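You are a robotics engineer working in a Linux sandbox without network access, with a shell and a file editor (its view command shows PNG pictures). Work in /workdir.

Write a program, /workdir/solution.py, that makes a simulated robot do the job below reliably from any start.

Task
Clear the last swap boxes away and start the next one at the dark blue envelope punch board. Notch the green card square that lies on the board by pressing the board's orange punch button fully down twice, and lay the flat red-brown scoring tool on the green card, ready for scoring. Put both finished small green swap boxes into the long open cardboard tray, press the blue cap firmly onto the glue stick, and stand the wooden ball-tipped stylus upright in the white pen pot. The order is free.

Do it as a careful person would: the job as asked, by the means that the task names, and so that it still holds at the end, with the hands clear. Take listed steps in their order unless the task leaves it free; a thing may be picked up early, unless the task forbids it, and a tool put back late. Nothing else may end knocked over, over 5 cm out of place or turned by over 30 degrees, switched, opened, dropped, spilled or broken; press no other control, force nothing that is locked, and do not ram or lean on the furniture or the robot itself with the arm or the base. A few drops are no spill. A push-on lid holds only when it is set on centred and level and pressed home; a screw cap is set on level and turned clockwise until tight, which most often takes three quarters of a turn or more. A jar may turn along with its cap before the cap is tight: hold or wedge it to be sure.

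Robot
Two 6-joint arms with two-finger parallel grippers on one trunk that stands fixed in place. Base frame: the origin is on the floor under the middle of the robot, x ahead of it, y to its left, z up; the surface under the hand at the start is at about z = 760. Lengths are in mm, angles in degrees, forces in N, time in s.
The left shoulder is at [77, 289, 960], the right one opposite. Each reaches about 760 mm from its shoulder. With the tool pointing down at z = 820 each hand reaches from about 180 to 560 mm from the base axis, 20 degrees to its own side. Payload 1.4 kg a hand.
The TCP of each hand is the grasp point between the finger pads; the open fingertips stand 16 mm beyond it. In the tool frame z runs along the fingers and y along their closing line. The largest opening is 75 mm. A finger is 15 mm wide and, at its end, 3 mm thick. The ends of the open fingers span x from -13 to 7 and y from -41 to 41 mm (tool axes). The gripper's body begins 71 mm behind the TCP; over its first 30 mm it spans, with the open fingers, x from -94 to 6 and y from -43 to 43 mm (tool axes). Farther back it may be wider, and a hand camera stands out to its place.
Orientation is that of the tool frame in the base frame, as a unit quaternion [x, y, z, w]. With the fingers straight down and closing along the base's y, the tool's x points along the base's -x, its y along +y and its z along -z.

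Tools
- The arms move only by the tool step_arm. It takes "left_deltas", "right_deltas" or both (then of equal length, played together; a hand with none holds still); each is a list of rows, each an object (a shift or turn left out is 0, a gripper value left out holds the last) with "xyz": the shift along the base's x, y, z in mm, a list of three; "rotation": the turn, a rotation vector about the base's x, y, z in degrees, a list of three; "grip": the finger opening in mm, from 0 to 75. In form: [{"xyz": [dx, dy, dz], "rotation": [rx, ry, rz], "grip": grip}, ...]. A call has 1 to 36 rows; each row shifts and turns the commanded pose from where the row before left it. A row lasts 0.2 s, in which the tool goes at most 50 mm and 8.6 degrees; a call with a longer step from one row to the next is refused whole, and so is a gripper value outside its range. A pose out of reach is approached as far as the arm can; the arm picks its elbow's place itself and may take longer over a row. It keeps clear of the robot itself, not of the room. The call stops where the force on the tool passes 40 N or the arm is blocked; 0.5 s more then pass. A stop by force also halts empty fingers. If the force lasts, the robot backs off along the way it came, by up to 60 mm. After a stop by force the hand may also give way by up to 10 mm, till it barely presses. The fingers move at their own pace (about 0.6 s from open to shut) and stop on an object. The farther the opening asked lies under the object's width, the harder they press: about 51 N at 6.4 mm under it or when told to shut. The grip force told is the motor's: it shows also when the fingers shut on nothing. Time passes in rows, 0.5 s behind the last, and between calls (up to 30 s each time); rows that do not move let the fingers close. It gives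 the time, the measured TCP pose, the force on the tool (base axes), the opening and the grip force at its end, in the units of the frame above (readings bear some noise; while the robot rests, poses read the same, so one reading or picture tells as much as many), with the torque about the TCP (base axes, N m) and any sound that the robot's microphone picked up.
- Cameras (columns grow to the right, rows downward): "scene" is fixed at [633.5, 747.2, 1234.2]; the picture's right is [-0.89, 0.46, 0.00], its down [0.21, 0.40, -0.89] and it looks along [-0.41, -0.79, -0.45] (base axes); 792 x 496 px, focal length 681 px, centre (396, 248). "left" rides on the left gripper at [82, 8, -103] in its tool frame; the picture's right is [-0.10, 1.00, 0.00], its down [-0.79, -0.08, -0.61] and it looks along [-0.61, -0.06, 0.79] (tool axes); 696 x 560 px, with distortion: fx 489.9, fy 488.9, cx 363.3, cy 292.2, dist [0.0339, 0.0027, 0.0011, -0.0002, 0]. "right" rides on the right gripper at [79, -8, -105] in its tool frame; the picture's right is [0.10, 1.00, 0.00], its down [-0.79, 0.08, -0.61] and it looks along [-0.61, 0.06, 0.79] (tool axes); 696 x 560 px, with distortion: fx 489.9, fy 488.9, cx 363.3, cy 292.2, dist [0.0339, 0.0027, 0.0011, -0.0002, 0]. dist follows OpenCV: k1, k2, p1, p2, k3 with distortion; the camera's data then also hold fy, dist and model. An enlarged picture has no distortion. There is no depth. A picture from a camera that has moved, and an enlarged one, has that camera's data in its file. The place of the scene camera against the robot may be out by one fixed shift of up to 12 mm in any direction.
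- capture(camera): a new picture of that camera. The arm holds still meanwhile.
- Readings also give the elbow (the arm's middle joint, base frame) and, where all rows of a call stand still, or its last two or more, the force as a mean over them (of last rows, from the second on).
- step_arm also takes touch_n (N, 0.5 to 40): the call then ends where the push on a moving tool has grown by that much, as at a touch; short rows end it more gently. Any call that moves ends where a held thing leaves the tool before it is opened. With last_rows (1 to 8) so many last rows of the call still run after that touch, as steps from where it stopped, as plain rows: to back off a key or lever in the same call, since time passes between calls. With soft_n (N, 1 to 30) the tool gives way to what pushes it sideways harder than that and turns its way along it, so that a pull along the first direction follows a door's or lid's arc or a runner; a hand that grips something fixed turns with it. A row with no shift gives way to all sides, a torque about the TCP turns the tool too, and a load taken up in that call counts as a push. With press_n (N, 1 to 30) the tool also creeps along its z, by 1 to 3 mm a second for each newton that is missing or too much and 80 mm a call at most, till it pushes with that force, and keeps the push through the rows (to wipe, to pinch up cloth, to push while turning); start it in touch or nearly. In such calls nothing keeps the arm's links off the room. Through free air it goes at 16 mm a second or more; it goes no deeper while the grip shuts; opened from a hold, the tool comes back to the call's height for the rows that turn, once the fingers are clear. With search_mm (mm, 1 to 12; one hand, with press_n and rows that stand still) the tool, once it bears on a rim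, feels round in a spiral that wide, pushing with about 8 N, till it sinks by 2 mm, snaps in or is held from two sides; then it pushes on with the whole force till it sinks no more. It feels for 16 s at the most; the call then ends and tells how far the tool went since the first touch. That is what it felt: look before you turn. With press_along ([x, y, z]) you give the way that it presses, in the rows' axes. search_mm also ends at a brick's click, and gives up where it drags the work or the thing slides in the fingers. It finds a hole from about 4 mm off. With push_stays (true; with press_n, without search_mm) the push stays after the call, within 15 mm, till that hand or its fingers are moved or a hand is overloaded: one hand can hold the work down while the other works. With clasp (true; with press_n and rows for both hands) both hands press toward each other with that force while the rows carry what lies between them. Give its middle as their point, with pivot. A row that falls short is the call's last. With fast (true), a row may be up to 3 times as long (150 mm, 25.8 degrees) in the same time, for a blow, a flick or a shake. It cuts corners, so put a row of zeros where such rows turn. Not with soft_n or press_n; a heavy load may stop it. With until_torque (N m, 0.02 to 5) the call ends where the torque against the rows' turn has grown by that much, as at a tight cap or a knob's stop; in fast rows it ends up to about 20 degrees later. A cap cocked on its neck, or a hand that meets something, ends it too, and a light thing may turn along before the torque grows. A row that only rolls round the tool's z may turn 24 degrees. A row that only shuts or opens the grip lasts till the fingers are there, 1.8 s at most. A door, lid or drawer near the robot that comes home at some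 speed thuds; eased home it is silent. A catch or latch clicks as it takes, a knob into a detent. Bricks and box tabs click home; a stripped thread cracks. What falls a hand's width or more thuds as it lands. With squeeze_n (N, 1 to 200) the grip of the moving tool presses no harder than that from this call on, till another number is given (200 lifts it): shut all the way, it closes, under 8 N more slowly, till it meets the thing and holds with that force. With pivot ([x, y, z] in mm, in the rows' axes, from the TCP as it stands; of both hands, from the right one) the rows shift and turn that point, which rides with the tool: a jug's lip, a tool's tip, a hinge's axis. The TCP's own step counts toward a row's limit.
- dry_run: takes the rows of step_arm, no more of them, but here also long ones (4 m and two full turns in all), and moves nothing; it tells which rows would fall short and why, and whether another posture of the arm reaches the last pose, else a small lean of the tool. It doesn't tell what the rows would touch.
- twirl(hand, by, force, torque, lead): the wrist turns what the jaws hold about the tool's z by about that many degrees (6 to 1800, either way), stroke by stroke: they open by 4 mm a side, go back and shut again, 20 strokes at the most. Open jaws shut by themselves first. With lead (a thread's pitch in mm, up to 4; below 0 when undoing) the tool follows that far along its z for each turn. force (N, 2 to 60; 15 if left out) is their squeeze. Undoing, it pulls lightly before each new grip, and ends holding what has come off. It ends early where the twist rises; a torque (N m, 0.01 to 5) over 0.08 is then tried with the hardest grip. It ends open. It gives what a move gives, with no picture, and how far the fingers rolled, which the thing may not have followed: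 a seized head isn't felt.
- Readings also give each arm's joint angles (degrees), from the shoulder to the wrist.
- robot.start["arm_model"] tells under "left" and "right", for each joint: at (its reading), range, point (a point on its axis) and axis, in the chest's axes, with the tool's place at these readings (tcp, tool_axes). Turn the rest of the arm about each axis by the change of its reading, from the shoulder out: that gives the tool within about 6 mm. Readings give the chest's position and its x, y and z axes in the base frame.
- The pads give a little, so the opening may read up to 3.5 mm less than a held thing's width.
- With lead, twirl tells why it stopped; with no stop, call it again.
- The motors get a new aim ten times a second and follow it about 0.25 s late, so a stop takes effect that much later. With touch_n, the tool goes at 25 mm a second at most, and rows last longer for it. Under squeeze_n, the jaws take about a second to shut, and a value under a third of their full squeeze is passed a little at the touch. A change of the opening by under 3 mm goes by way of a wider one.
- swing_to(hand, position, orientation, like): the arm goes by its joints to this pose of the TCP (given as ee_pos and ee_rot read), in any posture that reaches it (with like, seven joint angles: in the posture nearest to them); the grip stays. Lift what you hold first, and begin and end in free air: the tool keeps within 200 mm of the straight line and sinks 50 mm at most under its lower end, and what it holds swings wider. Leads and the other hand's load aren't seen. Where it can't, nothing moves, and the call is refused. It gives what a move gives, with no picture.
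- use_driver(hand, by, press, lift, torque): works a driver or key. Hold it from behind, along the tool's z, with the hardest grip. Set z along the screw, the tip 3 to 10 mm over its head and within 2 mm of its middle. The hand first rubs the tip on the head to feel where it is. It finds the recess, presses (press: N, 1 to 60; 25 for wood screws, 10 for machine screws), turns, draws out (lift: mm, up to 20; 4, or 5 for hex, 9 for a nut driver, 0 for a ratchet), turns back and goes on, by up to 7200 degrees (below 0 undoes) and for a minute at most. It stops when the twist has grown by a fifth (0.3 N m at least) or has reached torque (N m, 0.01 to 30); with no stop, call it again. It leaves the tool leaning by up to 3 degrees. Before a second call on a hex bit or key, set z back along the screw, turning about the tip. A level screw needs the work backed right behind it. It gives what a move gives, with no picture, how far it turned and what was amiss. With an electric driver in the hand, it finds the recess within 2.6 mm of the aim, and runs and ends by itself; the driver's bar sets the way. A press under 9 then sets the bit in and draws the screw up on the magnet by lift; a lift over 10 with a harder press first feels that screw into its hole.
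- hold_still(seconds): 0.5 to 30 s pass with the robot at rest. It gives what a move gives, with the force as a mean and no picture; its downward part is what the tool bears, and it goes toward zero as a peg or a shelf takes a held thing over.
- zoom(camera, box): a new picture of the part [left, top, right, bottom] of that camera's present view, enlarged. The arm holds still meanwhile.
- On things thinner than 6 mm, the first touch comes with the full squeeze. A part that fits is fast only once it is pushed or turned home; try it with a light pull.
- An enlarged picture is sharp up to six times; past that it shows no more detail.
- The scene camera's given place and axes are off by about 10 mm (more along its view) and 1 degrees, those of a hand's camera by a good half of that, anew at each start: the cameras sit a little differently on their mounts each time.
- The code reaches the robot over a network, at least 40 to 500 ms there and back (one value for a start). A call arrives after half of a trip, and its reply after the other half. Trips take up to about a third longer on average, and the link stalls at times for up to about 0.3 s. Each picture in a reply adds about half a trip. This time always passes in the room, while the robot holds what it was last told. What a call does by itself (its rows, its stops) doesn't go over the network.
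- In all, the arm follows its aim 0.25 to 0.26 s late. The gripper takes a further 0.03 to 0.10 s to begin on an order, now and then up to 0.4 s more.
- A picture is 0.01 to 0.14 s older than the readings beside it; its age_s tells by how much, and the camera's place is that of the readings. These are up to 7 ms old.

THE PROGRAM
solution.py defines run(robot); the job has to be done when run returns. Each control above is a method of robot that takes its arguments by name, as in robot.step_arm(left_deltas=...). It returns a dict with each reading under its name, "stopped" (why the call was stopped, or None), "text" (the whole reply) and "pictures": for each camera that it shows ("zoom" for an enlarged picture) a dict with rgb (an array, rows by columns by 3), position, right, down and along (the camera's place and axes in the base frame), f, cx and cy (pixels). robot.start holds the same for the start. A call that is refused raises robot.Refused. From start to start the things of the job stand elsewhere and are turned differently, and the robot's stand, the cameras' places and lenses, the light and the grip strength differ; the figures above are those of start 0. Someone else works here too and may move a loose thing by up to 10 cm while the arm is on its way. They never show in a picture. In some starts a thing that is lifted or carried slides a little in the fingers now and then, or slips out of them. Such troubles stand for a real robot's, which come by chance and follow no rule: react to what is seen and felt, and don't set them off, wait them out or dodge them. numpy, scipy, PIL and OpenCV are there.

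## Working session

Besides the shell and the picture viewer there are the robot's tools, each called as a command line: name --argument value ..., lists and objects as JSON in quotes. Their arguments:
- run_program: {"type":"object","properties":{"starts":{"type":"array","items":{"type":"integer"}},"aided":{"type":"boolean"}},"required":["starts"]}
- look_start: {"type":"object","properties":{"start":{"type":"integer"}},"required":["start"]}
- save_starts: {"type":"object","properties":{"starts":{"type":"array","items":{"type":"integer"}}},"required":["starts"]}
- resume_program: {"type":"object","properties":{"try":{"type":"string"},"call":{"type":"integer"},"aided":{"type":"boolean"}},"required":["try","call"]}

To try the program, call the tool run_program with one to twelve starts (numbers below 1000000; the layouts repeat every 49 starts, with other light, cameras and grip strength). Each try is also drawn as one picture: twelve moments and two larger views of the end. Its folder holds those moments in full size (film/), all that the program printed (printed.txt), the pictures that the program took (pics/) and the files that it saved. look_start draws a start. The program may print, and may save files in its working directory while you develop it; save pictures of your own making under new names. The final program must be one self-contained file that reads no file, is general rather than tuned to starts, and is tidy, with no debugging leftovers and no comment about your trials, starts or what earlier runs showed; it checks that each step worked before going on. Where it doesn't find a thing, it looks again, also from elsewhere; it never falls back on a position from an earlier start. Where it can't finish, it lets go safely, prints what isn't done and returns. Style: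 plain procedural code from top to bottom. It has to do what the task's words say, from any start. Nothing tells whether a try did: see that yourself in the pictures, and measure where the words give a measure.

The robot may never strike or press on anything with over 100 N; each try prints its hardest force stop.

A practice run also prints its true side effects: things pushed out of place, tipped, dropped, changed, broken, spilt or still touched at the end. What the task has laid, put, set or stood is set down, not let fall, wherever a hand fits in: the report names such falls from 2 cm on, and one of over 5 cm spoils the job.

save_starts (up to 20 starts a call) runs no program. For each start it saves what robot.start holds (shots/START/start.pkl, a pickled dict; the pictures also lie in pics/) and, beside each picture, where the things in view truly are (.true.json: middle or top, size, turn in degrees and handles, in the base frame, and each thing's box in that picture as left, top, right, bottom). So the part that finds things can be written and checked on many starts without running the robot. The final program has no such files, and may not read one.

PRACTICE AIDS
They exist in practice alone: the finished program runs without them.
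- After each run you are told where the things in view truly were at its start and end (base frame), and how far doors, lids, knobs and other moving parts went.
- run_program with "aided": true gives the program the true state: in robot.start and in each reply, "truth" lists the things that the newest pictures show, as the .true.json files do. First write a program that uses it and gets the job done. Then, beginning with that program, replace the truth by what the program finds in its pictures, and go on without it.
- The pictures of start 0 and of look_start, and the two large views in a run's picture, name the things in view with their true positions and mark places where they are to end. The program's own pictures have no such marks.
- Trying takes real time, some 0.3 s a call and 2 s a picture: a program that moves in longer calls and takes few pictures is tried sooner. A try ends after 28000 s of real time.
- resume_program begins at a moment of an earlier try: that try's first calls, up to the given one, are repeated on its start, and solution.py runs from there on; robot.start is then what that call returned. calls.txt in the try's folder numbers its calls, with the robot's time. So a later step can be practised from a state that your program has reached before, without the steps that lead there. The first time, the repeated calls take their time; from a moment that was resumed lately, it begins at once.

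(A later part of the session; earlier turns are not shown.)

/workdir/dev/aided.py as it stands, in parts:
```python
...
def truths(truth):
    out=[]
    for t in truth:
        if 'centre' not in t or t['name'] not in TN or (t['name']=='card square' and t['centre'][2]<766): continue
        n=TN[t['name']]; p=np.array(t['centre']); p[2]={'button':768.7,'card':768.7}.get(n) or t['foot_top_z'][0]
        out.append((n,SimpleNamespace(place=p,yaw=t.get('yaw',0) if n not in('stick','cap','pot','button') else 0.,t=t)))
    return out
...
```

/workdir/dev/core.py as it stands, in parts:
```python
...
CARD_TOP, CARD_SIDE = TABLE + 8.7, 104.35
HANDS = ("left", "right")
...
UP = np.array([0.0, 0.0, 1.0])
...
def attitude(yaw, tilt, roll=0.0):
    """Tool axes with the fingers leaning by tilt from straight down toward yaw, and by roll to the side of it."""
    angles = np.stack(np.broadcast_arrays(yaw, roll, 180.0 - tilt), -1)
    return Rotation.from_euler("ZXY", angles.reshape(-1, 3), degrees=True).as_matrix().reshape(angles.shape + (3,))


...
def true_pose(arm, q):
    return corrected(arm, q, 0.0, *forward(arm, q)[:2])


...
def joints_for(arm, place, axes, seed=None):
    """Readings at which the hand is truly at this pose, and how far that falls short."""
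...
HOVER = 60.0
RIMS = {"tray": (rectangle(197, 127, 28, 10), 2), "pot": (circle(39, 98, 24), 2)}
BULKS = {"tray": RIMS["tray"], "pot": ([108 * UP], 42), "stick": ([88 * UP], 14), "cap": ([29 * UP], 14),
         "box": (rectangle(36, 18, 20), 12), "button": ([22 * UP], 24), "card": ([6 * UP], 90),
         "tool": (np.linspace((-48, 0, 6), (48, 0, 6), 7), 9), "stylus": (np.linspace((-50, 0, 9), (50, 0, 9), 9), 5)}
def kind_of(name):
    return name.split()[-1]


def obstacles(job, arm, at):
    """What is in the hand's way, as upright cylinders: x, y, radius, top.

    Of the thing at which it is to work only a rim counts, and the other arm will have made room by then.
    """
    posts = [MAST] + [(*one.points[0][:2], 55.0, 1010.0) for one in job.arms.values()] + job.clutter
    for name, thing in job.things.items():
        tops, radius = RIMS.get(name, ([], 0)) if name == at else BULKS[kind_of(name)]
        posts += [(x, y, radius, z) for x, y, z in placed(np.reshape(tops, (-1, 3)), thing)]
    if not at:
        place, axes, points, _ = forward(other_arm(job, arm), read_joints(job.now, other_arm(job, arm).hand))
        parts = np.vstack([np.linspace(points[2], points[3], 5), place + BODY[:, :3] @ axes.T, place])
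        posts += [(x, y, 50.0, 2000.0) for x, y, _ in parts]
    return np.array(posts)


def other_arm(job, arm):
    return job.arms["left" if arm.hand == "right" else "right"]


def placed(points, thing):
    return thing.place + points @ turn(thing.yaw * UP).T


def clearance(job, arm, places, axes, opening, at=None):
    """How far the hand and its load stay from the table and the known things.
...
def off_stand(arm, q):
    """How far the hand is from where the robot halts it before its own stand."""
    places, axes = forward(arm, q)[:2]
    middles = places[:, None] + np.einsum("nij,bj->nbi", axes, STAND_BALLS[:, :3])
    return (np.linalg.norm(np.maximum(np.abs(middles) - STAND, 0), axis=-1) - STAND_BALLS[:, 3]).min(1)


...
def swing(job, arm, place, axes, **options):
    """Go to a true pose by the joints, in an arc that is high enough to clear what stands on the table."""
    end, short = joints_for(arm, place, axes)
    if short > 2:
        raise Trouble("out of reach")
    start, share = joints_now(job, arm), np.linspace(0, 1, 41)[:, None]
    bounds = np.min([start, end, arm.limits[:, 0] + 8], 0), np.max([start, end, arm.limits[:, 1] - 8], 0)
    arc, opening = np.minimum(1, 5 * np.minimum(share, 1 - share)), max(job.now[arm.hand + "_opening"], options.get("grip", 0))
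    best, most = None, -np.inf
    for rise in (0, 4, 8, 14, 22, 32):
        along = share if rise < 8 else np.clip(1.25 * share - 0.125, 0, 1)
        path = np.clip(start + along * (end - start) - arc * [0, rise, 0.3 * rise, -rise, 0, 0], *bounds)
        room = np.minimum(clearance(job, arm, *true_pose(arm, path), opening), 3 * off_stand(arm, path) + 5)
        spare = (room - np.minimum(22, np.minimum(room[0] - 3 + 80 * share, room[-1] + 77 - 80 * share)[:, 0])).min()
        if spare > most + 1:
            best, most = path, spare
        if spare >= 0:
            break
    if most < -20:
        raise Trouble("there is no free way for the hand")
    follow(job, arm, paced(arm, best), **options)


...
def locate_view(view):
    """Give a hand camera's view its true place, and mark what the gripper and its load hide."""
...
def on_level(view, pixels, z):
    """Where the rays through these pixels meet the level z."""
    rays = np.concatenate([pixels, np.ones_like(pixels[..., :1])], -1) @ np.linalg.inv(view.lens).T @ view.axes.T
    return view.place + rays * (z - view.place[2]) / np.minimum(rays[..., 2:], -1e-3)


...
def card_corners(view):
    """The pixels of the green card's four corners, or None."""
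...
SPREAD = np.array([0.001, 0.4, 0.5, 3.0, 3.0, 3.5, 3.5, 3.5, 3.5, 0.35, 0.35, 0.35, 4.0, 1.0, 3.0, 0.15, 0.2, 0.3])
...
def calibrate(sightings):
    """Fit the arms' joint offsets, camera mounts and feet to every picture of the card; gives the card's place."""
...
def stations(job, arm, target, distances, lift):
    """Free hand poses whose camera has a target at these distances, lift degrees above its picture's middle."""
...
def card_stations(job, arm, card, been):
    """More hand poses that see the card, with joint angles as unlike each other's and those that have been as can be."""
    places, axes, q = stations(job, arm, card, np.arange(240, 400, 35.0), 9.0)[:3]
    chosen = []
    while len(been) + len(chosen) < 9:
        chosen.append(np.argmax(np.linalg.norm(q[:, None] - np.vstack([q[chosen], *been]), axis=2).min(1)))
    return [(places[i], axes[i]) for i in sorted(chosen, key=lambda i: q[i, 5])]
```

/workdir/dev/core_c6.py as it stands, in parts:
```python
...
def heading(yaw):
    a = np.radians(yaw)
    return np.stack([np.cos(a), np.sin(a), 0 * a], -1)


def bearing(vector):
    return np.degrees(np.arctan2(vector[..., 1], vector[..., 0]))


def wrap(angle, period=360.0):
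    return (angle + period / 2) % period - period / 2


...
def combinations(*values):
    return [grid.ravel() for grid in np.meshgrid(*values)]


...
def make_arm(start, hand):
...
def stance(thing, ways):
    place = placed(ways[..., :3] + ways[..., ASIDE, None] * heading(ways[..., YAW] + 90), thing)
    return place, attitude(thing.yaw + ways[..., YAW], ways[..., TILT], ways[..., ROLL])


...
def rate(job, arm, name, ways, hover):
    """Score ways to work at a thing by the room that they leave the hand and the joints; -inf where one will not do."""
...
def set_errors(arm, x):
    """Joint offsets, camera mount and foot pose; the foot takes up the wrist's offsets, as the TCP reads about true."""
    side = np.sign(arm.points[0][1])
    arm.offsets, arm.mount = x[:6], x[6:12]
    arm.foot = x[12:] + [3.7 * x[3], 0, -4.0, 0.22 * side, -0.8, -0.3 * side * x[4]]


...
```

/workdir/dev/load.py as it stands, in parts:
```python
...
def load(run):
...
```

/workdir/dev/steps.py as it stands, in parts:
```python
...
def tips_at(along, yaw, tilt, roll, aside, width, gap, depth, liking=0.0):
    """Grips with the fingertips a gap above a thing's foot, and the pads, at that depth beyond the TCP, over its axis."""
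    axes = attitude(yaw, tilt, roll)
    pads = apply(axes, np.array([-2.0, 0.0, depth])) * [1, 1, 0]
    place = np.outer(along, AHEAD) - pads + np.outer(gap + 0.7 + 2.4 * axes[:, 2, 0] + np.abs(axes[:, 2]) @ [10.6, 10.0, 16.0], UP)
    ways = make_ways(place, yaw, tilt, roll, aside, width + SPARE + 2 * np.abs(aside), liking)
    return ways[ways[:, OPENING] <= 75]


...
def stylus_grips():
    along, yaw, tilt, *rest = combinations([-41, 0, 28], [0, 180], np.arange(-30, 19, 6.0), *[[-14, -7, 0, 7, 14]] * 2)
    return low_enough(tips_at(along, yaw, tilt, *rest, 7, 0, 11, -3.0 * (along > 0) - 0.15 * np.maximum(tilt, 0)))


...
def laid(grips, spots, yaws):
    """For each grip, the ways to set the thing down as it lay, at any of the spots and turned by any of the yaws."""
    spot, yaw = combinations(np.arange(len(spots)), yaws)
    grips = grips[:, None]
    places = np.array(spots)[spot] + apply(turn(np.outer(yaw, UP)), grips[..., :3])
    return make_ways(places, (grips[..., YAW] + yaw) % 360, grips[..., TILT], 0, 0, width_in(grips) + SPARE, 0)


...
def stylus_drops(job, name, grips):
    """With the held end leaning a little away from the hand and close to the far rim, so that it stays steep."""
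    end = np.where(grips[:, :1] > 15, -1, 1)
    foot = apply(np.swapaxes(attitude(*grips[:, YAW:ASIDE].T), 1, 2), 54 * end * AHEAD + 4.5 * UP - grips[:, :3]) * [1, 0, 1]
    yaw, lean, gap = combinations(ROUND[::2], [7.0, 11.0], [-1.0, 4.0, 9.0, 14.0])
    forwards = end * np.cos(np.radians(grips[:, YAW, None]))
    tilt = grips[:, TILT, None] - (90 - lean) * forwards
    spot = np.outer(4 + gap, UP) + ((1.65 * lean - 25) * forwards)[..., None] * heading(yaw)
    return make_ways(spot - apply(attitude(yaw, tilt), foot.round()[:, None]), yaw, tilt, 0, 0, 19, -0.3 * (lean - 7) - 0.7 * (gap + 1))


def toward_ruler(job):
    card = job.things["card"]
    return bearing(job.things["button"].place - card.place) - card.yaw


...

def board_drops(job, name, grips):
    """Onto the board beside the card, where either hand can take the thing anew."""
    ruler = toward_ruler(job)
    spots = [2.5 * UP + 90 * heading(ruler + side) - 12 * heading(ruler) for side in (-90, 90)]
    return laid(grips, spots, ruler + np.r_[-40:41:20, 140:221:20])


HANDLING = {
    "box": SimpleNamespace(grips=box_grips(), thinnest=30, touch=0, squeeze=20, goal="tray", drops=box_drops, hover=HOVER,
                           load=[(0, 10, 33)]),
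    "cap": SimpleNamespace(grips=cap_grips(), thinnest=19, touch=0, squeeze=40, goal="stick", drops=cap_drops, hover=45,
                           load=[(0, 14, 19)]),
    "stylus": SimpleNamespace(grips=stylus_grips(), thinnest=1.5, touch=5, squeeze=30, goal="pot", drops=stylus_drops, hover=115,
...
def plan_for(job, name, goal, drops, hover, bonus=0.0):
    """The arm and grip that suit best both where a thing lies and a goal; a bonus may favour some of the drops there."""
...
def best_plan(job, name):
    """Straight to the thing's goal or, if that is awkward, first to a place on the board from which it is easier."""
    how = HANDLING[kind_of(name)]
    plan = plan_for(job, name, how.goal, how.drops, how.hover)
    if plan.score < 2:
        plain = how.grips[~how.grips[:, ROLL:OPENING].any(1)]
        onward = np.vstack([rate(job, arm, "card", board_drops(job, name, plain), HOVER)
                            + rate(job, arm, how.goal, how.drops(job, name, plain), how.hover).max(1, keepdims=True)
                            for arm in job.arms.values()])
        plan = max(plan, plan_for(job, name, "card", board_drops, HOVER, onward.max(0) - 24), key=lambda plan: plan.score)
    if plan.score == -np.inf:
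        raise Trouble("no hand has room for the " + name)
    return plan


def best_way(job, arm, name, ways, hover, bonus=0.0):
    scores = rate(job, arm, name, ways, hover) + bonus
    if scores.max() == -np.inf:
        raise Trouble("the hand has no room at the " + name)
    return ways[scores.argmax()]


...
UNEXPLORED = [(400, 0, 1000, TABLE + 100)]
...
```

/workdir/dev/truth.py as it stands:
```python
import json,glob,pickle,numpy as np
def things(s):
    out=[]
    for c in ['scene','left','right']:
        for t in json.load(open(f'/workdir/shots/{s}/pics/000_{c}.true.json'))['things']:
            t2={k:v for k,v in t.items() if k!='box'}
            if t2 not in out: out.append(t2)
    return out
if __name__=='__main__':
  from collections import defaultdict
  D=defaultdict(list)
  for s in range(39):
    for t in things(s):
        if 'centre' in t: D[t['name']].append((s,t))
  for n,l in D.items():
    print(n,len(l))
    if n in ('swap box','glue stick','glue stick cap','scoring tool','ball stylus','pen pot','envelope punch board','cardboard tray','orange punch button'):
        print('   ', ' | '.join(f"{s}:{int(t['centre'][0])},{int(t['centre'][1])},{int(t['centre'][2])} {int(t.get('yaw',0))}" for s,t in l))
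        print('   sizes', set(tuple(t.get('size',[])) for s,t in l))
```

```bash
cd /workdir; python - <<'E'
import re
s=open('dev/steps.py').read()
s=s.replace("np.outer(gap + 0.7 + 2.4 * axes[:, 2, 0] + np.abs(axes[:, 2]) @ [10.6, 10.0, 16.0], UP)","np.outer(gap + 0.7 + np.abs(axes[:, 2]) @ [8.6, 10.0, 16.0], UP)")
s=s.replace("combinations([-41, 0, 28], [0, 180], np.arange(-30, 19, 6.0), *[[-14, -7, 0, 7, 14]] * 2)","combinations([-36, 0, 28], [0, 180], np.arange(-18, 19, 6.0), *[[-14, -7, 0, 7, 14]] * 2)")
s=s.replace("-0.3 * (lean - 7) - 0.7 * (gap + 1))","-0.2 * (lean - 7) - 0.3 * (gap + 1))")
open('dev/steps.py','w').write(s)
E
cat > dev/t_sty.py <<'E'
import os,sys,pickle,time; sys.path.insert(0,'/workdir/dev')
from steps import *
from truth import things
from aided import truths
np.set_printoptions(precision=0,suppress=True,linewidth=200)
rng=np.random.default_rng(int(sys.argv[1]))
def mk(s):
    st=pickle.load(open(f'/workdir/shots/{s}/start.pkl','rb')); job=SimpleNamespace(arms={h:make_arm(st,h) for h in HANDS})
    job.things={}; job.clutter=[]
    for n,t in sorted(truths(things(s)),key=lambda x:-x[1].place[1]): job.things[('second box' if 'first box' in job.things else 'first box') if n=='box' else n]=t
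    for t in things(s):
        if t['name']=='circle punch' and 'centre' in t: job.clutter=[(t['centre'][0]+dx,t['centre'][1]+dy,25,822) for dx in (-30,0,30) for dy in (0,-109)]
    for a in job.arms.values(): set_errors(a,rng.normal(size=18)*SPREAD)
    for n in ('first box','second box','cap'): job.things.pop(n,None)
    return job
if __name__=='__main__':
  for s in map(int,sys.argv[2:]) if sys.argv[2:] else range(39):
    job=mk(s); n='stylus'
    if n not in job.things or 'pot' not in job.things: print(s,'missing'); continue
    how=HANDLING[n]; t0=time.time(); out=['pot %s sty %s %4.0f'%(job.things['pot'].place[:2],job.things[n].place[:2],job.things[n].yaw)]
    for k in range(4):
        try: P=best_plan(job,n)
        except Trouble as e: out.append('FAIL'); break
        arm,g=P.arm,P.grip
        D=P.drops(job,n,g[None])[0]
        d=best_way(job,arm,P.goal,D,P.hover,P.bonus); sc=rate(job,arm,n,g,HOVER)
        if P.drops is board_drops:
            out.append('%s x%3d t%3d r%3d a%3d %3.0f dir%3.0f RELAY'%(arm.hand[0],g[0],g[4],g[5],g[6],sc,plan_for(job,n,how.goal,how.drops,how.hover).score))
            p0,a0=stance(job.things[n],g); p1,a1=stance(job.things['card'],d)
            t=job.things[n]; foot=(t.place-p0)@a0*[1,0,1]
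            job.things[n]=SimpleNamespace(place=(p1+a1@foot)*[1,1,0]+768*UP,yaw=bearing(a1@a0.T@heading(t.yaw)))
        else:
            out.append('%s x%3d t%3d r%3d a%3d %3.0f >y%4d t%3d lik%3.0f %3.0f'%(arm.hand[0],g[0],g[4],g[5],g[6],sc,wrap(d[3]),d[4],d[8],rate(job,arm,P.goal,d,P.hover))); break
    print(s,*out,'%.0fs'%(time.time()-t0),sep='|',flush=True)
E
(python dev/t_sty.py 1 $(seq 0 19) > /tmp/a.txt & python dev/t_sty.py 2 $(seq 20 38) > /tmp/b.txt; wait); cat /tmp/a.txt /tmp/b.txt
```

```text
0|pot [ 440. -195.] sty [ 353. -328.]  165|r x-35 t -6 r  0 a  0  10 >y  20 t 73 lik -4  -1|4s
1|pot [ 440. -145.] sty [ 345. -312.]  -28|r x 29 t-18 r  0 a  0   6 >y  20 t 61 lik -2   1|4s
2|pot [ 440. -195.] sty [ 395. -406.] -166|r x-34 t  0 r  0 a  0   7 >y  20 t 79 lik -5  -4|3s
3|pot [ 416. -164.] sty [ 323. -248.]  175|r x-37 t-18 r  7 a  0   5 >y  20 t 61 lik -1   3|3s
4|pot [ 490. -116.] sty [ 455. -231.] -143|r x 31 t  6 r  0 a  0   5 dir-inf RELAY|l x 29 t-18 r  0 a  0   3 >y -40 t 61 lik -2   2|12s
5|pot [490. -95.] sty [ 391. -316.]  144|r x-37 t-18 r  0 a  0   9 >y  20 t 65 lik -0   3|4s
6|pot [ 490. -145.] sty [ 475. -377.]  -94|r x-37 t-18 r  0 a  0   7 >y  20 t 65 lik -0   4|5s
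7|pot [ 466. -171.] sty [ 448. -280.]   35|r x-40 t 12 r  0 a  0   7 dir -5 RELAY|l x-37 t-18 r  0 a  0   6 >y -60 t 65 lik -0   4|15s
8|pot [ 351. -176.] sty [ 427. -299.]  144|r x  0 t -6 r  0 a  0  10 dir -6 RELAY|l x 28 t-12 r  0 a  0   4 >y -60 t 67 lik -4  -0|14s
9|pot [ 439. -183.] sty [ 474. -328.]   95|r x -4 t 12 r  0 a  0   3 dir-inf RELAY|l x-35 t -6 r  0 a  0   7 >y -60 t 73 lik -4   0|12s
10|pot [ 440. -145.] sty [ 316. -237.]   89|r x-37 t-18 r  0 a  0   6 >y  20 t 65 lik -0   3|6s
11|pot [ 390. -145.] sty [ 224. -261.]  165|r x-37 t-18 r  0 a  0   9 >y  20 t 65 lik -0   3|3s
12|pot [ 440. -145.] sty [ 335. -303.]   19|r x 29 t-18 r  0 a  0   6 >y  20 t 61 lik -2   1|4s
13|pot [ 391. -156.] sty [ 317. -267.]   21|r x-38 t  0 r  0 a  0  10 dir -5 RELAY|l x-37 t-18 r  0 a  0   7 >y -60 t 65 lik -0   4|16s
14|pot [ 440. -195.] sty [ 401. -371.] -166|r x  2 t  0 r  0 a  0  10 dir  1 RELAY|r x 30 t  0 r  0 a  0   5 dir  0 RELAY|l x-37 t-18 r  0 a  0   7 >y -60 t 65 lik -0   4|27s
15|pot [ 490. -145.] sty [ 458. -300.]   13|r x-38 t  0 r  0 a  0  11 dir -9 RELAY|l x-37 t-18 r  0 a  0   7 >y -40 t 65 lik -0   4|14s
16|pot [ 490. -145.] sty [ 483. -306.]  120|r x  2 t  0 r  0 a  0   9 dir -2 RELAY|r x-37 t-18 r -7 a  7  -8 >y  20 t 61 lik -1   4|21s
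17|pot [ 390. -145.] sty [ 384. -250.]   31|r x-38 t  0 r  7 a  0   5 dir-17 RELAY|l x 30 t  0 r  0 a  0   5 dir-inf RELAY|l x-37 t-18 r  7 a -7  -8 >y -60 t 61 lik -1   4|26s
18|pot [440. -95.] sty [ 278. -209.]  -28|r x 29 t-18 r  0 a  0   6 >y  40 t 61 lik -2   1|3s
19|pot [440. -95.] sty [ 425. -290.]  -65|r x-37 t-18 r  0 a  0   6 >y  40 t 65 lik -0   3|5s
20|pot [ 490. -145.] sty [ 455. -316.]   34|r x-38 t  0 r  0 a  0  10 dir-10 RELAY|l x-37 t-18 r  0 a  0   4 >y -40 t 65 lik -0   4|14s
21|pot [ 440. -145.] sty [ 379. -255.] -134|r x 30 t  0 r  0 a  0   5 dir-inf RELAY|l x 29 t-18 r  0 a  0   3 >y -40 t 61 lik -2   2|10s
22|pot [ 398. -219.] sty [ 419. -341.]   60|r x-37 t-18 r  0 a  0   7 >y  20 t 65 lik -0   3|4s
23|pot [440. -95.] sty [ 327. -296.] -144|r x-37 t-18 r  0 a  0   9 >y  20 t 65 lik -0   3|4s
24|pot [ 440. -145.] sty [ 396. -363.] -178|r x-36 t-12 r  0 a  0   8 >y  20 t 71 lik -2   1|4s
25|pot [ 490. -145.] sty [ 355. -308.]  128|r x-37 t-18 r  0 a  0   8 >y  20 t 65 lik -0   4|5s
26|pot [ 480. -152.] sty [ 427. -294.]   42|r x-38 t  0 r  0 a  0  10 dir-10 RELAY|l x-37 t-18 r  0 a  0   7 >y -40 t 65 lik -0   4|15s
27|pot [ 483. -243.] sty [ 418. -322.]  171|r x-35 t -6 r  7 a  0   4 >y   0 t 73 lik -4  -1|3s
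28|pot [ 339. -178.] sty [ 381. -272.]  -43|r x  0 t-12 r  0 a  0   9 dir  1 RELAY|l x-37 t-18 r -7 a  7  -6 >y -60 t 61 lik -1   4|18s
29|pot [ 369. -142.] sty [ 385. -276.]   57|r x-37 t-18 r  0 a  0   6 >y  20 t 61 lik -1   2|5s
30|pot [ 400. -156.] sty [ 472. -258.]   13|r x-38 t  0 r  0 a  0  11 dir-13 RELAY|l x-37 t-18 r  0 a  0   6 >y -60 t 65 lik -0   4|14s
31|pot [ 390. -145.] sty [ 333. -321.] -155|r x-34 t  0 r  0 a  0   9 >y   0 t 79 lik -5  -5|3s
32|pot [390. -95.] sty [ 377. -328.]   54|r x-37 t-18 r  0 a  0   6 >y  40 t 65 lik -0   3|5s
33|pot [ 407. -152.] sty [ 435. -223.]   -7|r x 24 t  6 r  0 a  0   4 dir-12 RELAY|l x-36 t-12 r  0 a  0   8 >y -40 t 71 lik -2   2|10s
34|pot [ 362. -179.] sty [ 444. -280.]   44|r x-38 t  0 r  0 a  0   8 dir-12 RELAY|l x-36 t-12 r  0 a  0   8 >y -60 t 71 lik -2   2|15s
35|pot [ 409. -105.] sty [ 358. -288.]   12|r x 28 t-12 r  0 a  0   7 >y  40 t 67 lik -4  -2|4s
36|pot [ 440. -195.] sty [ 444. -418.]  133|r x  4 t 12 r  0 a  0   8 dir-11 RELAY|l x-37 t-18 r  0 a  0   7 >y -60 t 65 lik -0   4|12s
37|pot [490. -95.] sty [ 356. -257.] -110|r x-37 t-18 r  0 a  0   7 >y  20 t 65 lik -0   3|5s
38|pot [ 380. -155.] sty [ 278. -261.] -145|r x  3 t  6 r  0 a  0   8 dir-inf RELAY|l x 30 t  0 r  0 a  0   4 dir-inf RELAY|l x 30 t  0 r  0 a  0   5 dir-inf RELAY|l x-37 t-18 r  7 a -7  -8 >y -60 t 61 lik -1   4|39s
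```

```bash
cd /workdir; python - <<'E'
s=open('dev/steps.py').read()
old=s[s.index("def board_drops"):s.index("HANDLING = {")]
new='''def board_drops(job, name, grips):
    """Onto the board beside the card, where either hand can take the thing anew."""
    ruler = toward_ruler(job)
    spots = [90 * heading(ruler + side) - 12 * heading(ruler) - 0.7 * UP for side in (-90, 90)]
    return laid(grips, spots, ruler + np.r_[-60:61:15, 120:241:15])


'''
s=s.replace(old,new)
s=s.replace("if plan.score < 2:","if plan.score < -6:").replace("onward.max(0) - 24","onward.max(0) - 28")
open('dev/steps.py','w').write(s)
E
(python dev/t_sty.py 1 $(seq 0 19) > /tmp/a.txt & python dev/t_sty.py 2 $(seq 20 38) > /tmp/b.txt; wait); cat /tmp/a.txt /tmp/b.txt | grep -v "t-18 r  0 a  0   . >y  [24]0"
```

```text
0|pot [ 440. -195.] sty [ 353. -328.]  165|r x-35 t -6 r  0 a  0  10 >y  20 t 73 lik -4  -1|3s
2|pot [ 440. -195.] sty [ 395. -406.] -166|r x-34 t  0 r  0 a  0   7 >y  20 t 79 lik -5  -4|2s
3|pot [ 416. -164.] sty [ 323. -248.]  175|r x-37 t-18 r  7 a  0   5 >y  20 t 61 lik -1   3|3s
4|pot [ 490. -116.] sty [ 455. -231.] -143|r x 31 t  6 r  0 a  0   5 dir-inf RELAY|l x 29 t-18 r  0 a  0   4 >y -40 t 61 lik -2   2|12s
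7|pot [ 466. -171.] sty [ 448. -280.]   35|r x 28 t-12 r  7 a -7  -4 >y  20 t 67 lik -5  -1|3s
8|pot [ 351. -176.] sty [ 427. -299.]  144|r x-35 t -6 r  0 a-14  -1 >y -20 t 73 lik -4  -5|3s
9|pot [ 439. -183.] sty [ 474. -328.]   95|r x -5 t 18 r  0 a  0   4 dir-inf RELAY|l x 29 t-18 r  0 a  0   2 >y -60 t 61 lik -2   1|11s
13|pot [ 391. -156.] sty [ 317. -267.]   21|r x 29 t-18 r 14 a  0  -5 >y  20 t 61 lik -4   1|3s
14|pot [ 440. -195.] sty [ 401. -371.] -166|r x-34 t  0 r  0 a 14   5 >y  20 t 79 lik -5  -3|4s
15|pot [ 490. -145.] sty [ 458. -300.]   13|r x-38 t  0 r  0 a  0  11 dir -9 RELAY|l x-37 t-18 r  0 a  0   7 >y -40 t 65 lik -0   4|18s
16|pot [ 490. -145.] sty [ 483. -306.]  120|r x-34 t  0 r  7 a  0   1 >y  20 t 79 lik -5  -3|5s
17|pot [ 390. -145.] sty [ 384. -250.]   31|r x-40 t 12 r  0 a  0   6 dir-17 RELAY|l x 30 t  0 r  0 a  0   7 dir-inf RELAY|l x-37 t-18 r  0 a  0   3 >y -60 t 65 lik -0   4|26s
20|pot [ 490. -145.] sty [ 455. -316.]   34|r x-38 t  0 r  0 a  0  10 dir-10 RELAY|l x-37 t-18 r  0 a  0   7 >y -40 t 65 lik -0   4|16s
21|pot [ 440. -145.] sty [ 379. -255.] -134|r x 30 t  0 r  0 a  0   5 dir-inf RELAY|l x 29 t-18 r  0 a  0   4 >y -40 t 61 lik -2   2|12s
24|pot [ 440. -145.] sty [ 396. -363.] -178|r x-36 t-12 r  0 a  0   8 >y  20 t 71 lik -2   1|4s
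26|pot [ 480. -152.] sty [ 427. -294.]   42|r x-38 t  0 r  0 a  0  10 dir-10 RELAY|l x-37 t-18 r  0 a  0   7 >y -40 t 65 lik -0   4|17s
27|pot [ 483. -243.] sty [ 418. -322.]  171|r x-35 t -6 r  7 a  0   4 >y   0 t 73 lik -4  -1|3s
28|pot [ 339. -178.] sty [ 381. -272.]  -43|r x 28 t-12 r  0 a  0   6 >y -20 t 67 lik -4  -5|3s
30|pot [ 400. -156.] sty [ 472. -258.]   13|r x-38 t  0 r  0 a  0  11 dir-13 RELAY|l x-37 t-18 r  0 a  0   7 >y -60 t 65 lik -0   4|18s
31|pot [ 390. -145.] sty [ 333. -321.] -155|r x-34 t  0 r  0 a  0   9 >y   0 t 79 lik -5  -5|4s
33|pot [ 407. -152.] sty [ 435. -223.]   -7|r x 24 t  6 r  0 a  0   4 dir-12 RELAY|l x-37 t-18 r  0 a  0   7 >y -40 t 65 lik -0   4|13s
34|pot [ 362. -179.] sty [ 444. -280.]   44|r x-39 t  6 r  0 a  0   8 dir-12 RELAY|l x 29 t-18 r  0 a  0   4 >y -60 t 61 lik -2   2|16s
35|pot [ 409. -105.] sty [ 358. -288.]   12|r x 28 t-12 r  0 a  0   7 >y  40 t 67 lik -4  -2|4s
36|pot [ 440. -195.] sty [ 444. -418.]  133|r x  4 t 12 r  0 a  0   8 dir-11 RELAY|l x-37 t-18 r  0 a  0   8 >y -60 t 65 lik -0   4|15s
38|pot [ 380. -155.] sty [ 278. -261.] -145|r x  3 t  6 r  0 a  0   8 dir-inf RELAY|l x 30 t  0 r  0 a  0   4 dir-inf RELAY|l x 30 t  0 r  0 a  0   6 dir-inf RELAY|r x-37 t-18 r  7 a  0  -5 >y  20 t 61 lik -1   2|44s
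```

```bash
cd /workdir; python - <<'E'
s=open('dev/core.py').read()
old=s[s.index("    for name, thing in job.things.items():\n        tops, radius = RIMS"):s.index("    if not at:\n        place, axes, points")]
new='''    on_board = at and job.things[at].place[2] > CARD_TOP - 2
    for name, thing in job.things.items():
        tops, radius = RIMS.get(name, ([], 0)) if name == at or name == "card" and on_board else BULKS[kind_of(name)]
        posts += [(x, y, radius, z) for x, y, z in placed(np.reshape(tops, (-1, 3)), thing)]
'''
s=s.replace(old,new)
s=s.replace("Of the thing at which it is to work only a rim counts, and the other arm will have made room by then.","Of the thing at which it is to work only a rim counts, nor does the board under it; the other arm will have made room.")
open('dev/core.py','w').write(s)
s=open('dev/steps.py').read()
s=s.replace("if plan.score < -6:","if plan.score < -3:")
open('dev/steps.py','w').write(s)
E
(python dev/t_sty.py 3 4 7 8 9 13 15 17 20 21 > /tmp/a.txt & python dev/t_sty.py 4 26 28 30 31 33 34 36 38 > /tmp/b.txt; wait); cat /tmp/a.txt /tmp/b.txt | grep -v "t-18 r  0 a  0   . >y  [24]0"
```

```text
4|pot [ 490. -116.] sty [ 455. -231.] -143|r x 31 t  6 r  0 a  0   5 dir-inf RELAY|l x-37 t-18 r  0 a  0   7 >y -40 t 65 lik -0   4|17s
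7|pot [ 466. -171.] sty [ 448. -280.]   35|r x-40 t 12 r  0 a  0   7 dir-17 RELAY|l x-37 t-18 r  0 a  0   7 >y -40 t 65 lik -0   4|16s
8|pot [ 351. -176.] sty [ 427. -299.]  144|r x  0 t -6 r  0 a  0  10 dir -6 RELAY|l x-37 t-18 r  0 a  0   7 >y -60 t 65 lik -0   4|20s
9|pot [ 439. -183.] sty [ 474. -328.]   95|r x -5 t 18 r  0 a  0   3 dir-inf RELAY|l x-37 t-18 r  0 a  0   7 >y -60 t 65 lik -0   4|14s
13|pot [ 391. -156.] sty [ 317. -267.]   21|r x-38 t  0 r  0 a  0   9 dir -5 RELAY|l x-36 t-12 r  0 a  0   8 >y -60 t 71 lik -2   2|23s
15|pot [ 490. -145.] sty [ 458. -300.]   13|r x-38 t  0 r  0 a  0  11 dir -9 RELAY|l x-37 t-18 r  0 a  0   7 >y -40 t 65 lik -0   4|21s
17|pot [ 390. -145.] sty [ 384. -250.]   31|r x-40 t 12 r  0 a  0   6 dir -7 RELAY|l x-37 t-18 r  0 a  0   9 >y -60 t 65 lik -0   4|17s
20|pot [ 490. -145.] sty [ 455. -316.]   34|r x-38 t  0 r  0 a  0  10 dir -9 RELAY|l x-37 t-18 r  0 a  0   7 >y -40 t 65 lik -0   4|20s
21|pot [ 440. -145.] sty [ 379. -255.] -134|r x 30 t  0 r  0 a  0   5 dir-inf RELAY|l x-37 t-18 r  0 a  0   7 >y -40 t 65 lik -0   4|16s
26|pot [ 480. -152.] sty [ 427. -294.]   42|r x-38 t  0 r  0 a  0  10 dir-12 RELAY|l x-37 t-18 r  0 a  0   7 >y -60 t 65 lik -0   4|18s
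28|pot [ 339. -178.] sty [ 381. -272.]  -43|r x 28 t-12 r  0 a  0   6 >y -20 t 67 lik -4  -5|3s
30|pot [ 400. -156.] sty [ 472. -258.]   13|r x-38 t  0 r  0 a  0  10 dir-12 RELAY|l x-37 t-18 r  0 a  0   7 >y -60 t 65 lik -0   4|19s
31|pot [ 390. -145.] sty [ 333. -321.] -155|r x-34 t  0 r  0 a  0   9 >y  40 t 79 lik -5  -5|4s
33|pot [ 407. -152.] sty [ 435. -223.]   -7|r x 24 t  6 r  0 a  0   3 dir-13 RELAY|l x-37 t-18 r  0 a  0   6 >y -60 t 65 lik -0   4|16s
34|pot [ 362. -179.] sty [ 444. -280.]   44|r x-39 t  6 r  0 a  0   8 dir-11 RELAY|l x-37 t-18 r  0 a  0   7 >y -60 t 65 lik -0   4|18s
36|pot [ 440. -195.] sty [ 444. -418.]  133|r x  4 t 12 r  0 a  0   7 dir-10 RELAY|l x-37 t-18 r  0 a  0   8 >y -40 t 65 lik -0   4|17s
38|pot [ 380. -155.] sty [ 278. -261.] -145|r x  3 t  6 r  0 a  0   8 dir-inf RELAY|l x-37 t-18 r  0 a  0   7 >y -60 t 65 lik -0   4|17s
```

```bash
cd /workdir; cat /tmp/w.py; cat dev/load.py; cat dev/mkds.py; ls ds ds2
```

```text
import sys; sys.path.insert(0,'/workdir/dev')
from data import *
from sight import *
TONES['warm']=lambda v:v.red-v.blue
def test(v,pot):
    g=level_grid(36,1.0); inside=np.linalg.norm(g,axis=-1)<30; g=g+pot+98*UP
    if sample(v.free,project(v,g))[inside].min()<1: return None
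    d=v.place-pot-98*UP; ang=np.degrees(np.arctan2(np.hypot(*d[:2]),d[2]))
    if ang>50 or np.linalg.norm(d)>450: return None
    w=sample(v.red-v.blue,project(v,g)); b=cv2.blur(w,(5,5))
    top=cv2.morphologyEx(cv2.blur(w,(3,3)),cv2.MORPH_TOPHAT,cv2.getStructuringElement(cv2.MORPH_ELLIPSE,(15,15)))
    return '%d:%.2f/%.2f'%(ang,np.percentile(b[inside],98)-np.median(b[inside]),np.percentile(top[inside],96))
def get2(run):
    V=pickle.load(open(f'/workdir/ds2/{run}.pkl','rb'))
    for v in V:
        logs=np.log(cv2.GaussianBlur(v.rgb.astype(np.float32),(0,0),0.8)+4)
        v.light,v.red,v.blue=logs[...,1],logs[...,0]-logs[...,1],logs[...,2]-logs[...,1]; locate_view(v)
    return V
for run in RUNS[::2]:
    A=get(run); pot=pickle.load(open(f'/workdir/ds/job_{run}.pk','rb')).things['pot'].place
    print(run,'EMPTY',*filter(None,[test(v,pot) for v in A[18:28]]),'  IN',*filter(None,[test(v,pot) for v in A[-14:]]))
for run,pot,t in (('032_start3',(418.5,-163.5),462),('032_start14',(438,-191),530),('032_start1',(439.5,-145.5),9999),('031_start34',(362,-180),601)):
    A=get2(run); pot=np.r_[pot,760]
    print(run,'EMPTY',*filter(None,[test(v,pot) for v in A[18:] if v.rd['time']<t-20 and v.opening>70]),'\n      IN',*filter(None,[test(v,pot) for v in A if v.rd['time']>t and v.opening>70]))
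import sys; sys.path.insert(0,'/workdir/dev')
import core, pickle, glob
from core import *
np.set_printoptions(precision=2,suppress=True,linewidth=200)
def load(run):
    L=pickle.load(open(run+'/log.pkl','rb')); st=L[0][2]
    A={h:make_arm(st,h) for h in HANDS}; V=[]; last=st
    for i,(n,k,r) in enumerate(L):
        if 'time' in r:
            for h in HANDS: A[h].slack=np.clip(A[h].slack+read_joints(r,h)-read_joints(last,h),-BACKLASH,BACKLASH)
            last=r
        for c in r['pictures']:
            h=k['camera'] if c=='zoom' else c
            if h in HANDS: v=make_view(r['pictures'][c],A[h],last); v.rd=last; v.call=i; v.zoom=c=='zoom'; v.truth=r.get('truth'); V.append(v)
    return L,A,V
def calibrated(run,most=8):
    L,A,V=load(run)
    S=[[(v,e) for v in V if v.arm.hand==h and v.opening>73 and not v.zoom for e in [card_corners(v)] if e is not None][:most] for h in HANDS]
    S=[s for s in S if s]
    card,res=calibrate(S)
    for v in V: locate_view(v)
    return L,A,V,card,res,S
import sys; sys.path.insert(0,'/workdir/dev')
from data import *
for run in sys.argv[1:]:
    V=dataset(run)[:110]
    for v in V: del v.light,v.red,v.blue,v.free; v.rd={k:x for k,x in v.rd.items() if k not in('pictures','arm_model')}
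    pickle.dump(V,open(f'/workdir/ds2/{run}.pkl','wb'))
ds:
026_start1.pkl
026_start3.pkl
029_start27.pkl
029_start28.pkl
029_start31.pkl
029_start33.pkl
029_start38.pkl
029_start6.pkl
030_start14.pkl
030_start21.pkl
030_start27.pkl
030_start33.pkl
030_start34.pkl
030_start4.pkl
030_start9.pkl
job_026_start1.pk
job_026_start3.pk
job_029_start27.pk
job_029_start28.pk
job_029_start31.pk
job_029_start33.pk
job_029_start38.pk
job_029_start6.pk
job_030_start14.pk
job_030_start21.pk
job_030_start27.pk
job_030_start33.pk
job_030_start34.pk
job_030_start4.pk
job_030_start9.pk
job_031_start31.pk
job_031_start34.pk

ds2:
031_start34.pkl
032_start1.pkl
032_start14.pkl
032_start3.pkl
```

```bash
cd /workdir; cat > dev/t_calway.py <<'E'
import sys; sys.path.insert(0,'/workdir/dev')
from steps import *
import core,pickle
np.set_printoptions(precision=0,suppress=True,linewidth=220)
def ways(job,arm,start,end):
    share=np.linspace(0,1,41)[:,None]
    bounds = np.min([start, end, arm.limits[:, 0] + 8], 0), np.max([start, end, arm.limits[:, 1] - 8], 0)
    arc=np.minimum(1, 5 * np.minimum(share, 1 - share)); out=[]
    for rise in (0, 4, 8, 14, 22, 32):
        along = share if rise < 8 else np.clip(1.25 * share - 0.125, 0, 1)
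        path = np.clip(start + along * (end - start) - arc * [0, rise, 0.3 * rise, -rise, 0, 0], *bounds)
        c=clearance(job, arm, *true_pose(arm, path), 75); o=3 * off_stand(arm, path) + 5
        out.append((round(c.min()),round(o.min())))
    return out
for s,card in ((31,(285,50)),(3,(335,50)),(2,(385,100)),(0,(335,0)),(38,(285,100))):
    st=pickle.load(open(f'/workdir/shots/{s}/start.pkl','rb')); job=SimpleNamespace(arms={h:make_arm(st,h) for h in HANDS},things={},clutter=UNEXPLORED,now=dict(st))
    for h,arm in job.arms.items():
        o=other_arm(job,arm); side=np.sign(o.points[0][1])
        q=joints_for(o,o.points[0] * [1, 1, 0] + 250 * heading(60 * side) + 990 * UP, attitude(60.0 * side, 0.0))[0]
        job.now[o.hand+'_joint angles']=list(np.insert(q,2,0))
        c=np.r_[card,CARD_TOP]
        places, axes, Q, yaw, tilt, far = stations(job, arm, c, 390 + np.arange(-90, 31, 30), 16.0)
        q0=Q[np.argmin(np.abs(yaw) + np.abs(tilt + 5) + 0.3 * np.abs(far - 390))]
        for p,a in card_stations(job,arm,c,[q0]):
            q1=joints_for(arm,p,a)[0]; w=ways(job,arm,q0,q1)
            if max(min(x) for x in w)<10 or len(sys.argv)>1: print(s,h,p,q0,q1,w)
            q0=q1
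E
python dev/t_calway.py; grep -h "cal\b\|^cal" runs/03[12]*/printed.txt
```

```text
31 left [190.  71. 921.] [ 16. -30. 146.  43.  67. -48.] [ 58.  -0. 117.  56.  98.  50.] [(7, 178), (-2, 178), (-11, 178), (-14, 178), (-11, 178), (-10, 178)]
3 left [151. 136. 915.] [ 16. -23. 142.  37.  69. -42.] [ 71. -32. 143.  48. 112.  45.] [(-14, 159), (-23, 188), (-33, 188), (-27, 188), (-13, 188), (-8, 188)]
2 left [217. 142. 897.] [  0. -26. 140.  46.  67. -47.] [ 53. -23. 143.  36. 109.  37.] [(-2, 192), (-10, 192), (-20, 192), (-26, 192), (-14, 192), (-8, 192)]
38 left [170.  20. 975.] [ 97. -17. 133.  66. 120.  96.] [ 66.   6.  98.  78. 100. 105.] [(-53, 185), (-45, 185), (-40, 185), (-34, 185), (-21, 185), (-13, 185)]
38 right [162.  91. 902.] [ 79. -13. 132.  36. 108.  35.] [ 77.  28.  85.  61. 110.  76.] [(-37, 154), (-38, 154), (-40, 154), (-43, 154), (-45, 154), (-46, 154)]
cal [285.3  51.6  -0.7 104.3] 1.908824759193197 [6, 6]
cal [285.4  51.3  -0.6 104.3] 1.867265653980965 [6, 7]
cal [334.8  50.5  -0.1 104.6] 1.158274092150269 [8, 8]
cal [334.5  50.4  -0.1 104.5] 4.213902175071357 [9, 9]
cal [333.7  49.8  -0.1 104.1] 0.9159797485957621 [8, 8]
cal [333.7  49.8  -0.1 104.1] 0.9159797485957621 [8, 8]
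cal [332.6   5.2  -0.1 104.4] 0.6370197263597541 [8, 8]
cal [332.7   5.1  -0.1 104.4] 0.6411655831533435 [9, 8]
cal [335.7  50.3  -0.4 103.9] 1.2339239498779198 [7, 7]
cal [335.6  50.4  -0.3 103.9] 2.7187391027113845 [9, 8]
cal [284.4  51.3  -0.7 104.3] 2.125381131251851 [5, 7]
cal [284.4  51.3  -0.7 104.3] 2.125381131251851 [5, 7]
```

```bash
cd /workdir; python - <<'E'
s=open('dev/core.py').read()
old=s[s.index("    for rise in (0, 4, 8, 14, 22, 32):"):s.index("        room = np.minimum(clearance(job, arm, *true_pose(arm, path), opening)")]
new='''    for rise, unfold in ((0, 0), (4, 0), (8, 0), (0, 12), (14, 0), (0, 25), (22, 0), (12, 25), (32, 0)):
        along = share if rise < 8 else np.clip(1.25 * share - 0.125, 0, 1)
        bulge = rise * np.array([0, -1, -0.3, 1, 0, 0]) + unfold * np.array([0, 0.6, -1, 0.4, 0, 0])
        path = np.clip(start + along * (end - start) + arc * bulge, *bounds)
'''
s=s.replace(old,new)
open('dev/core.py','w').write(s)
s=open('dev/t_calway.py').read()
s=s.replace("for rise in (0, 4, 8, 14, 22, 32):","for rise, unfold in ((0, 0), (4, 0), (8, 0), (0, 12), (14, 0), (0, 25), (22, 0), (12, 25), (32, 0)):").replace("- arc * [0, rise, 0.3 * rise, -rise, 0, 0]","+ arc*(rise * np.array([0, -1, -0.3, 1, 0, 0]) + unfold * np.array([0, 0.6, -1, 0.4, 0, 0]))")
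s=s.replace("((31,(285,50)),(3,(335,50)),(2,(385,100)),(0,(335,0)),(38,(285,100)))","[(s,(x+e,y+e)) for s,e in ((31,0),(3,4),(2,-6)) for x,y in ((285,50),(335,50),(385,100),(335,0),(285,100),(385,50),(385,0),(335,100))]")
open('dev/t_calway.py','w').write(s)
E
python dev/t_calway.py
cat > dev/t_calres.py <<'E'
import sys; sys.path.insert(0,'/workdir/dev')
from load import *
np.set_printoptions(precision=1,suppress=True,linewidth=200)
for run in sys.argv[1:]:
    L,A,V=load('/workdir/runs/'+run); t=[float(l.split()[0]) for l in open(f'/workdir/runs/{run}/out.txt') if 'calibrated' in l][0]
    V=[v for v in V if 0<v.rd['time']<=t+0.6]
    S=[[(v,e) for v in V if v.arm.hand==h for e in [card_corners(v)] if e is not None] for h in HANDS]
    card=calibrate(S); print(run,len(V))
    for v in V:
        locate_view(v); e=card_corners(v)
        if e is None: print('  ',v.arm.hand,v.call,v.q,'NONE'); continue
        f=on_level(v,e,CARD_TOP); print('  ',v.arm.hand,v.call,v.q,(f.mean(0)-card)[:2],np.linalg.norm(f-np.roll(f,1,0),axis=1)-104.35)
    del L,V
E
python dev/t_calres.py 032_start31 031_start34
```

```text
Shell command timed out.
Tool interaction exceeded 880.0 seconds.
```

```bash

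```

```text
(no output)
```

```bash
cd /workdir; free -m; ps aux --sort=-%mem | head -5 | cut -c1-200; ls -la runs/032_start31/log.pkl runs/031_start34/log.pkl; df -h . | tail -1; grep -n "unfold" dev/core.py
```

```text
               total        used        free      shared  buff/cache   available
Mem:            3987         251        3827          13          64        3735
Swap:              0           0           0
USER       PID %CPU %MEM    VSZ   RSS TTY      STAT START   TIME COMMAND
root         1  0.4  0.3  69136 12768 ?        S<Ll Dec21   2:20 /process_api --firecracker-init --addr 0.0.0.0:2024 --max-ws-buffer-size 32768 --block-local-connections --log-vsock-port 5002 --contro
agent     7411  0.0  0.1   5392  4316 ?        Ss   01:28   0:00 bash /dev/fd/3
agent     7425  100  0.1   7112  4228 ?        R    01:28   0:00 ps aux --sort=-%mem
-rw-r--r-- 1 agent agent 120101262 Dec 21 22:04 runs/031_start34/log.pkl
-rw-r--r-- 1 agent agent 510625315 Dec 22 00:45 runs/032_start31/log.pkl
/dev/vda        252G  7.6G   74G  10% /
377:    for rise, unfold in ((0, 0), (4, 0), (8, 0), (0, 12), (14, 0), (0, 25), (22, 0), (12, 25), (32, 0)):
379:        bulge = rise * np.array([0, -1, -0.3, 1, 0, 0]) + unfold * np.array([0, 0.6, -1, 0.4, 0, 0])
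```

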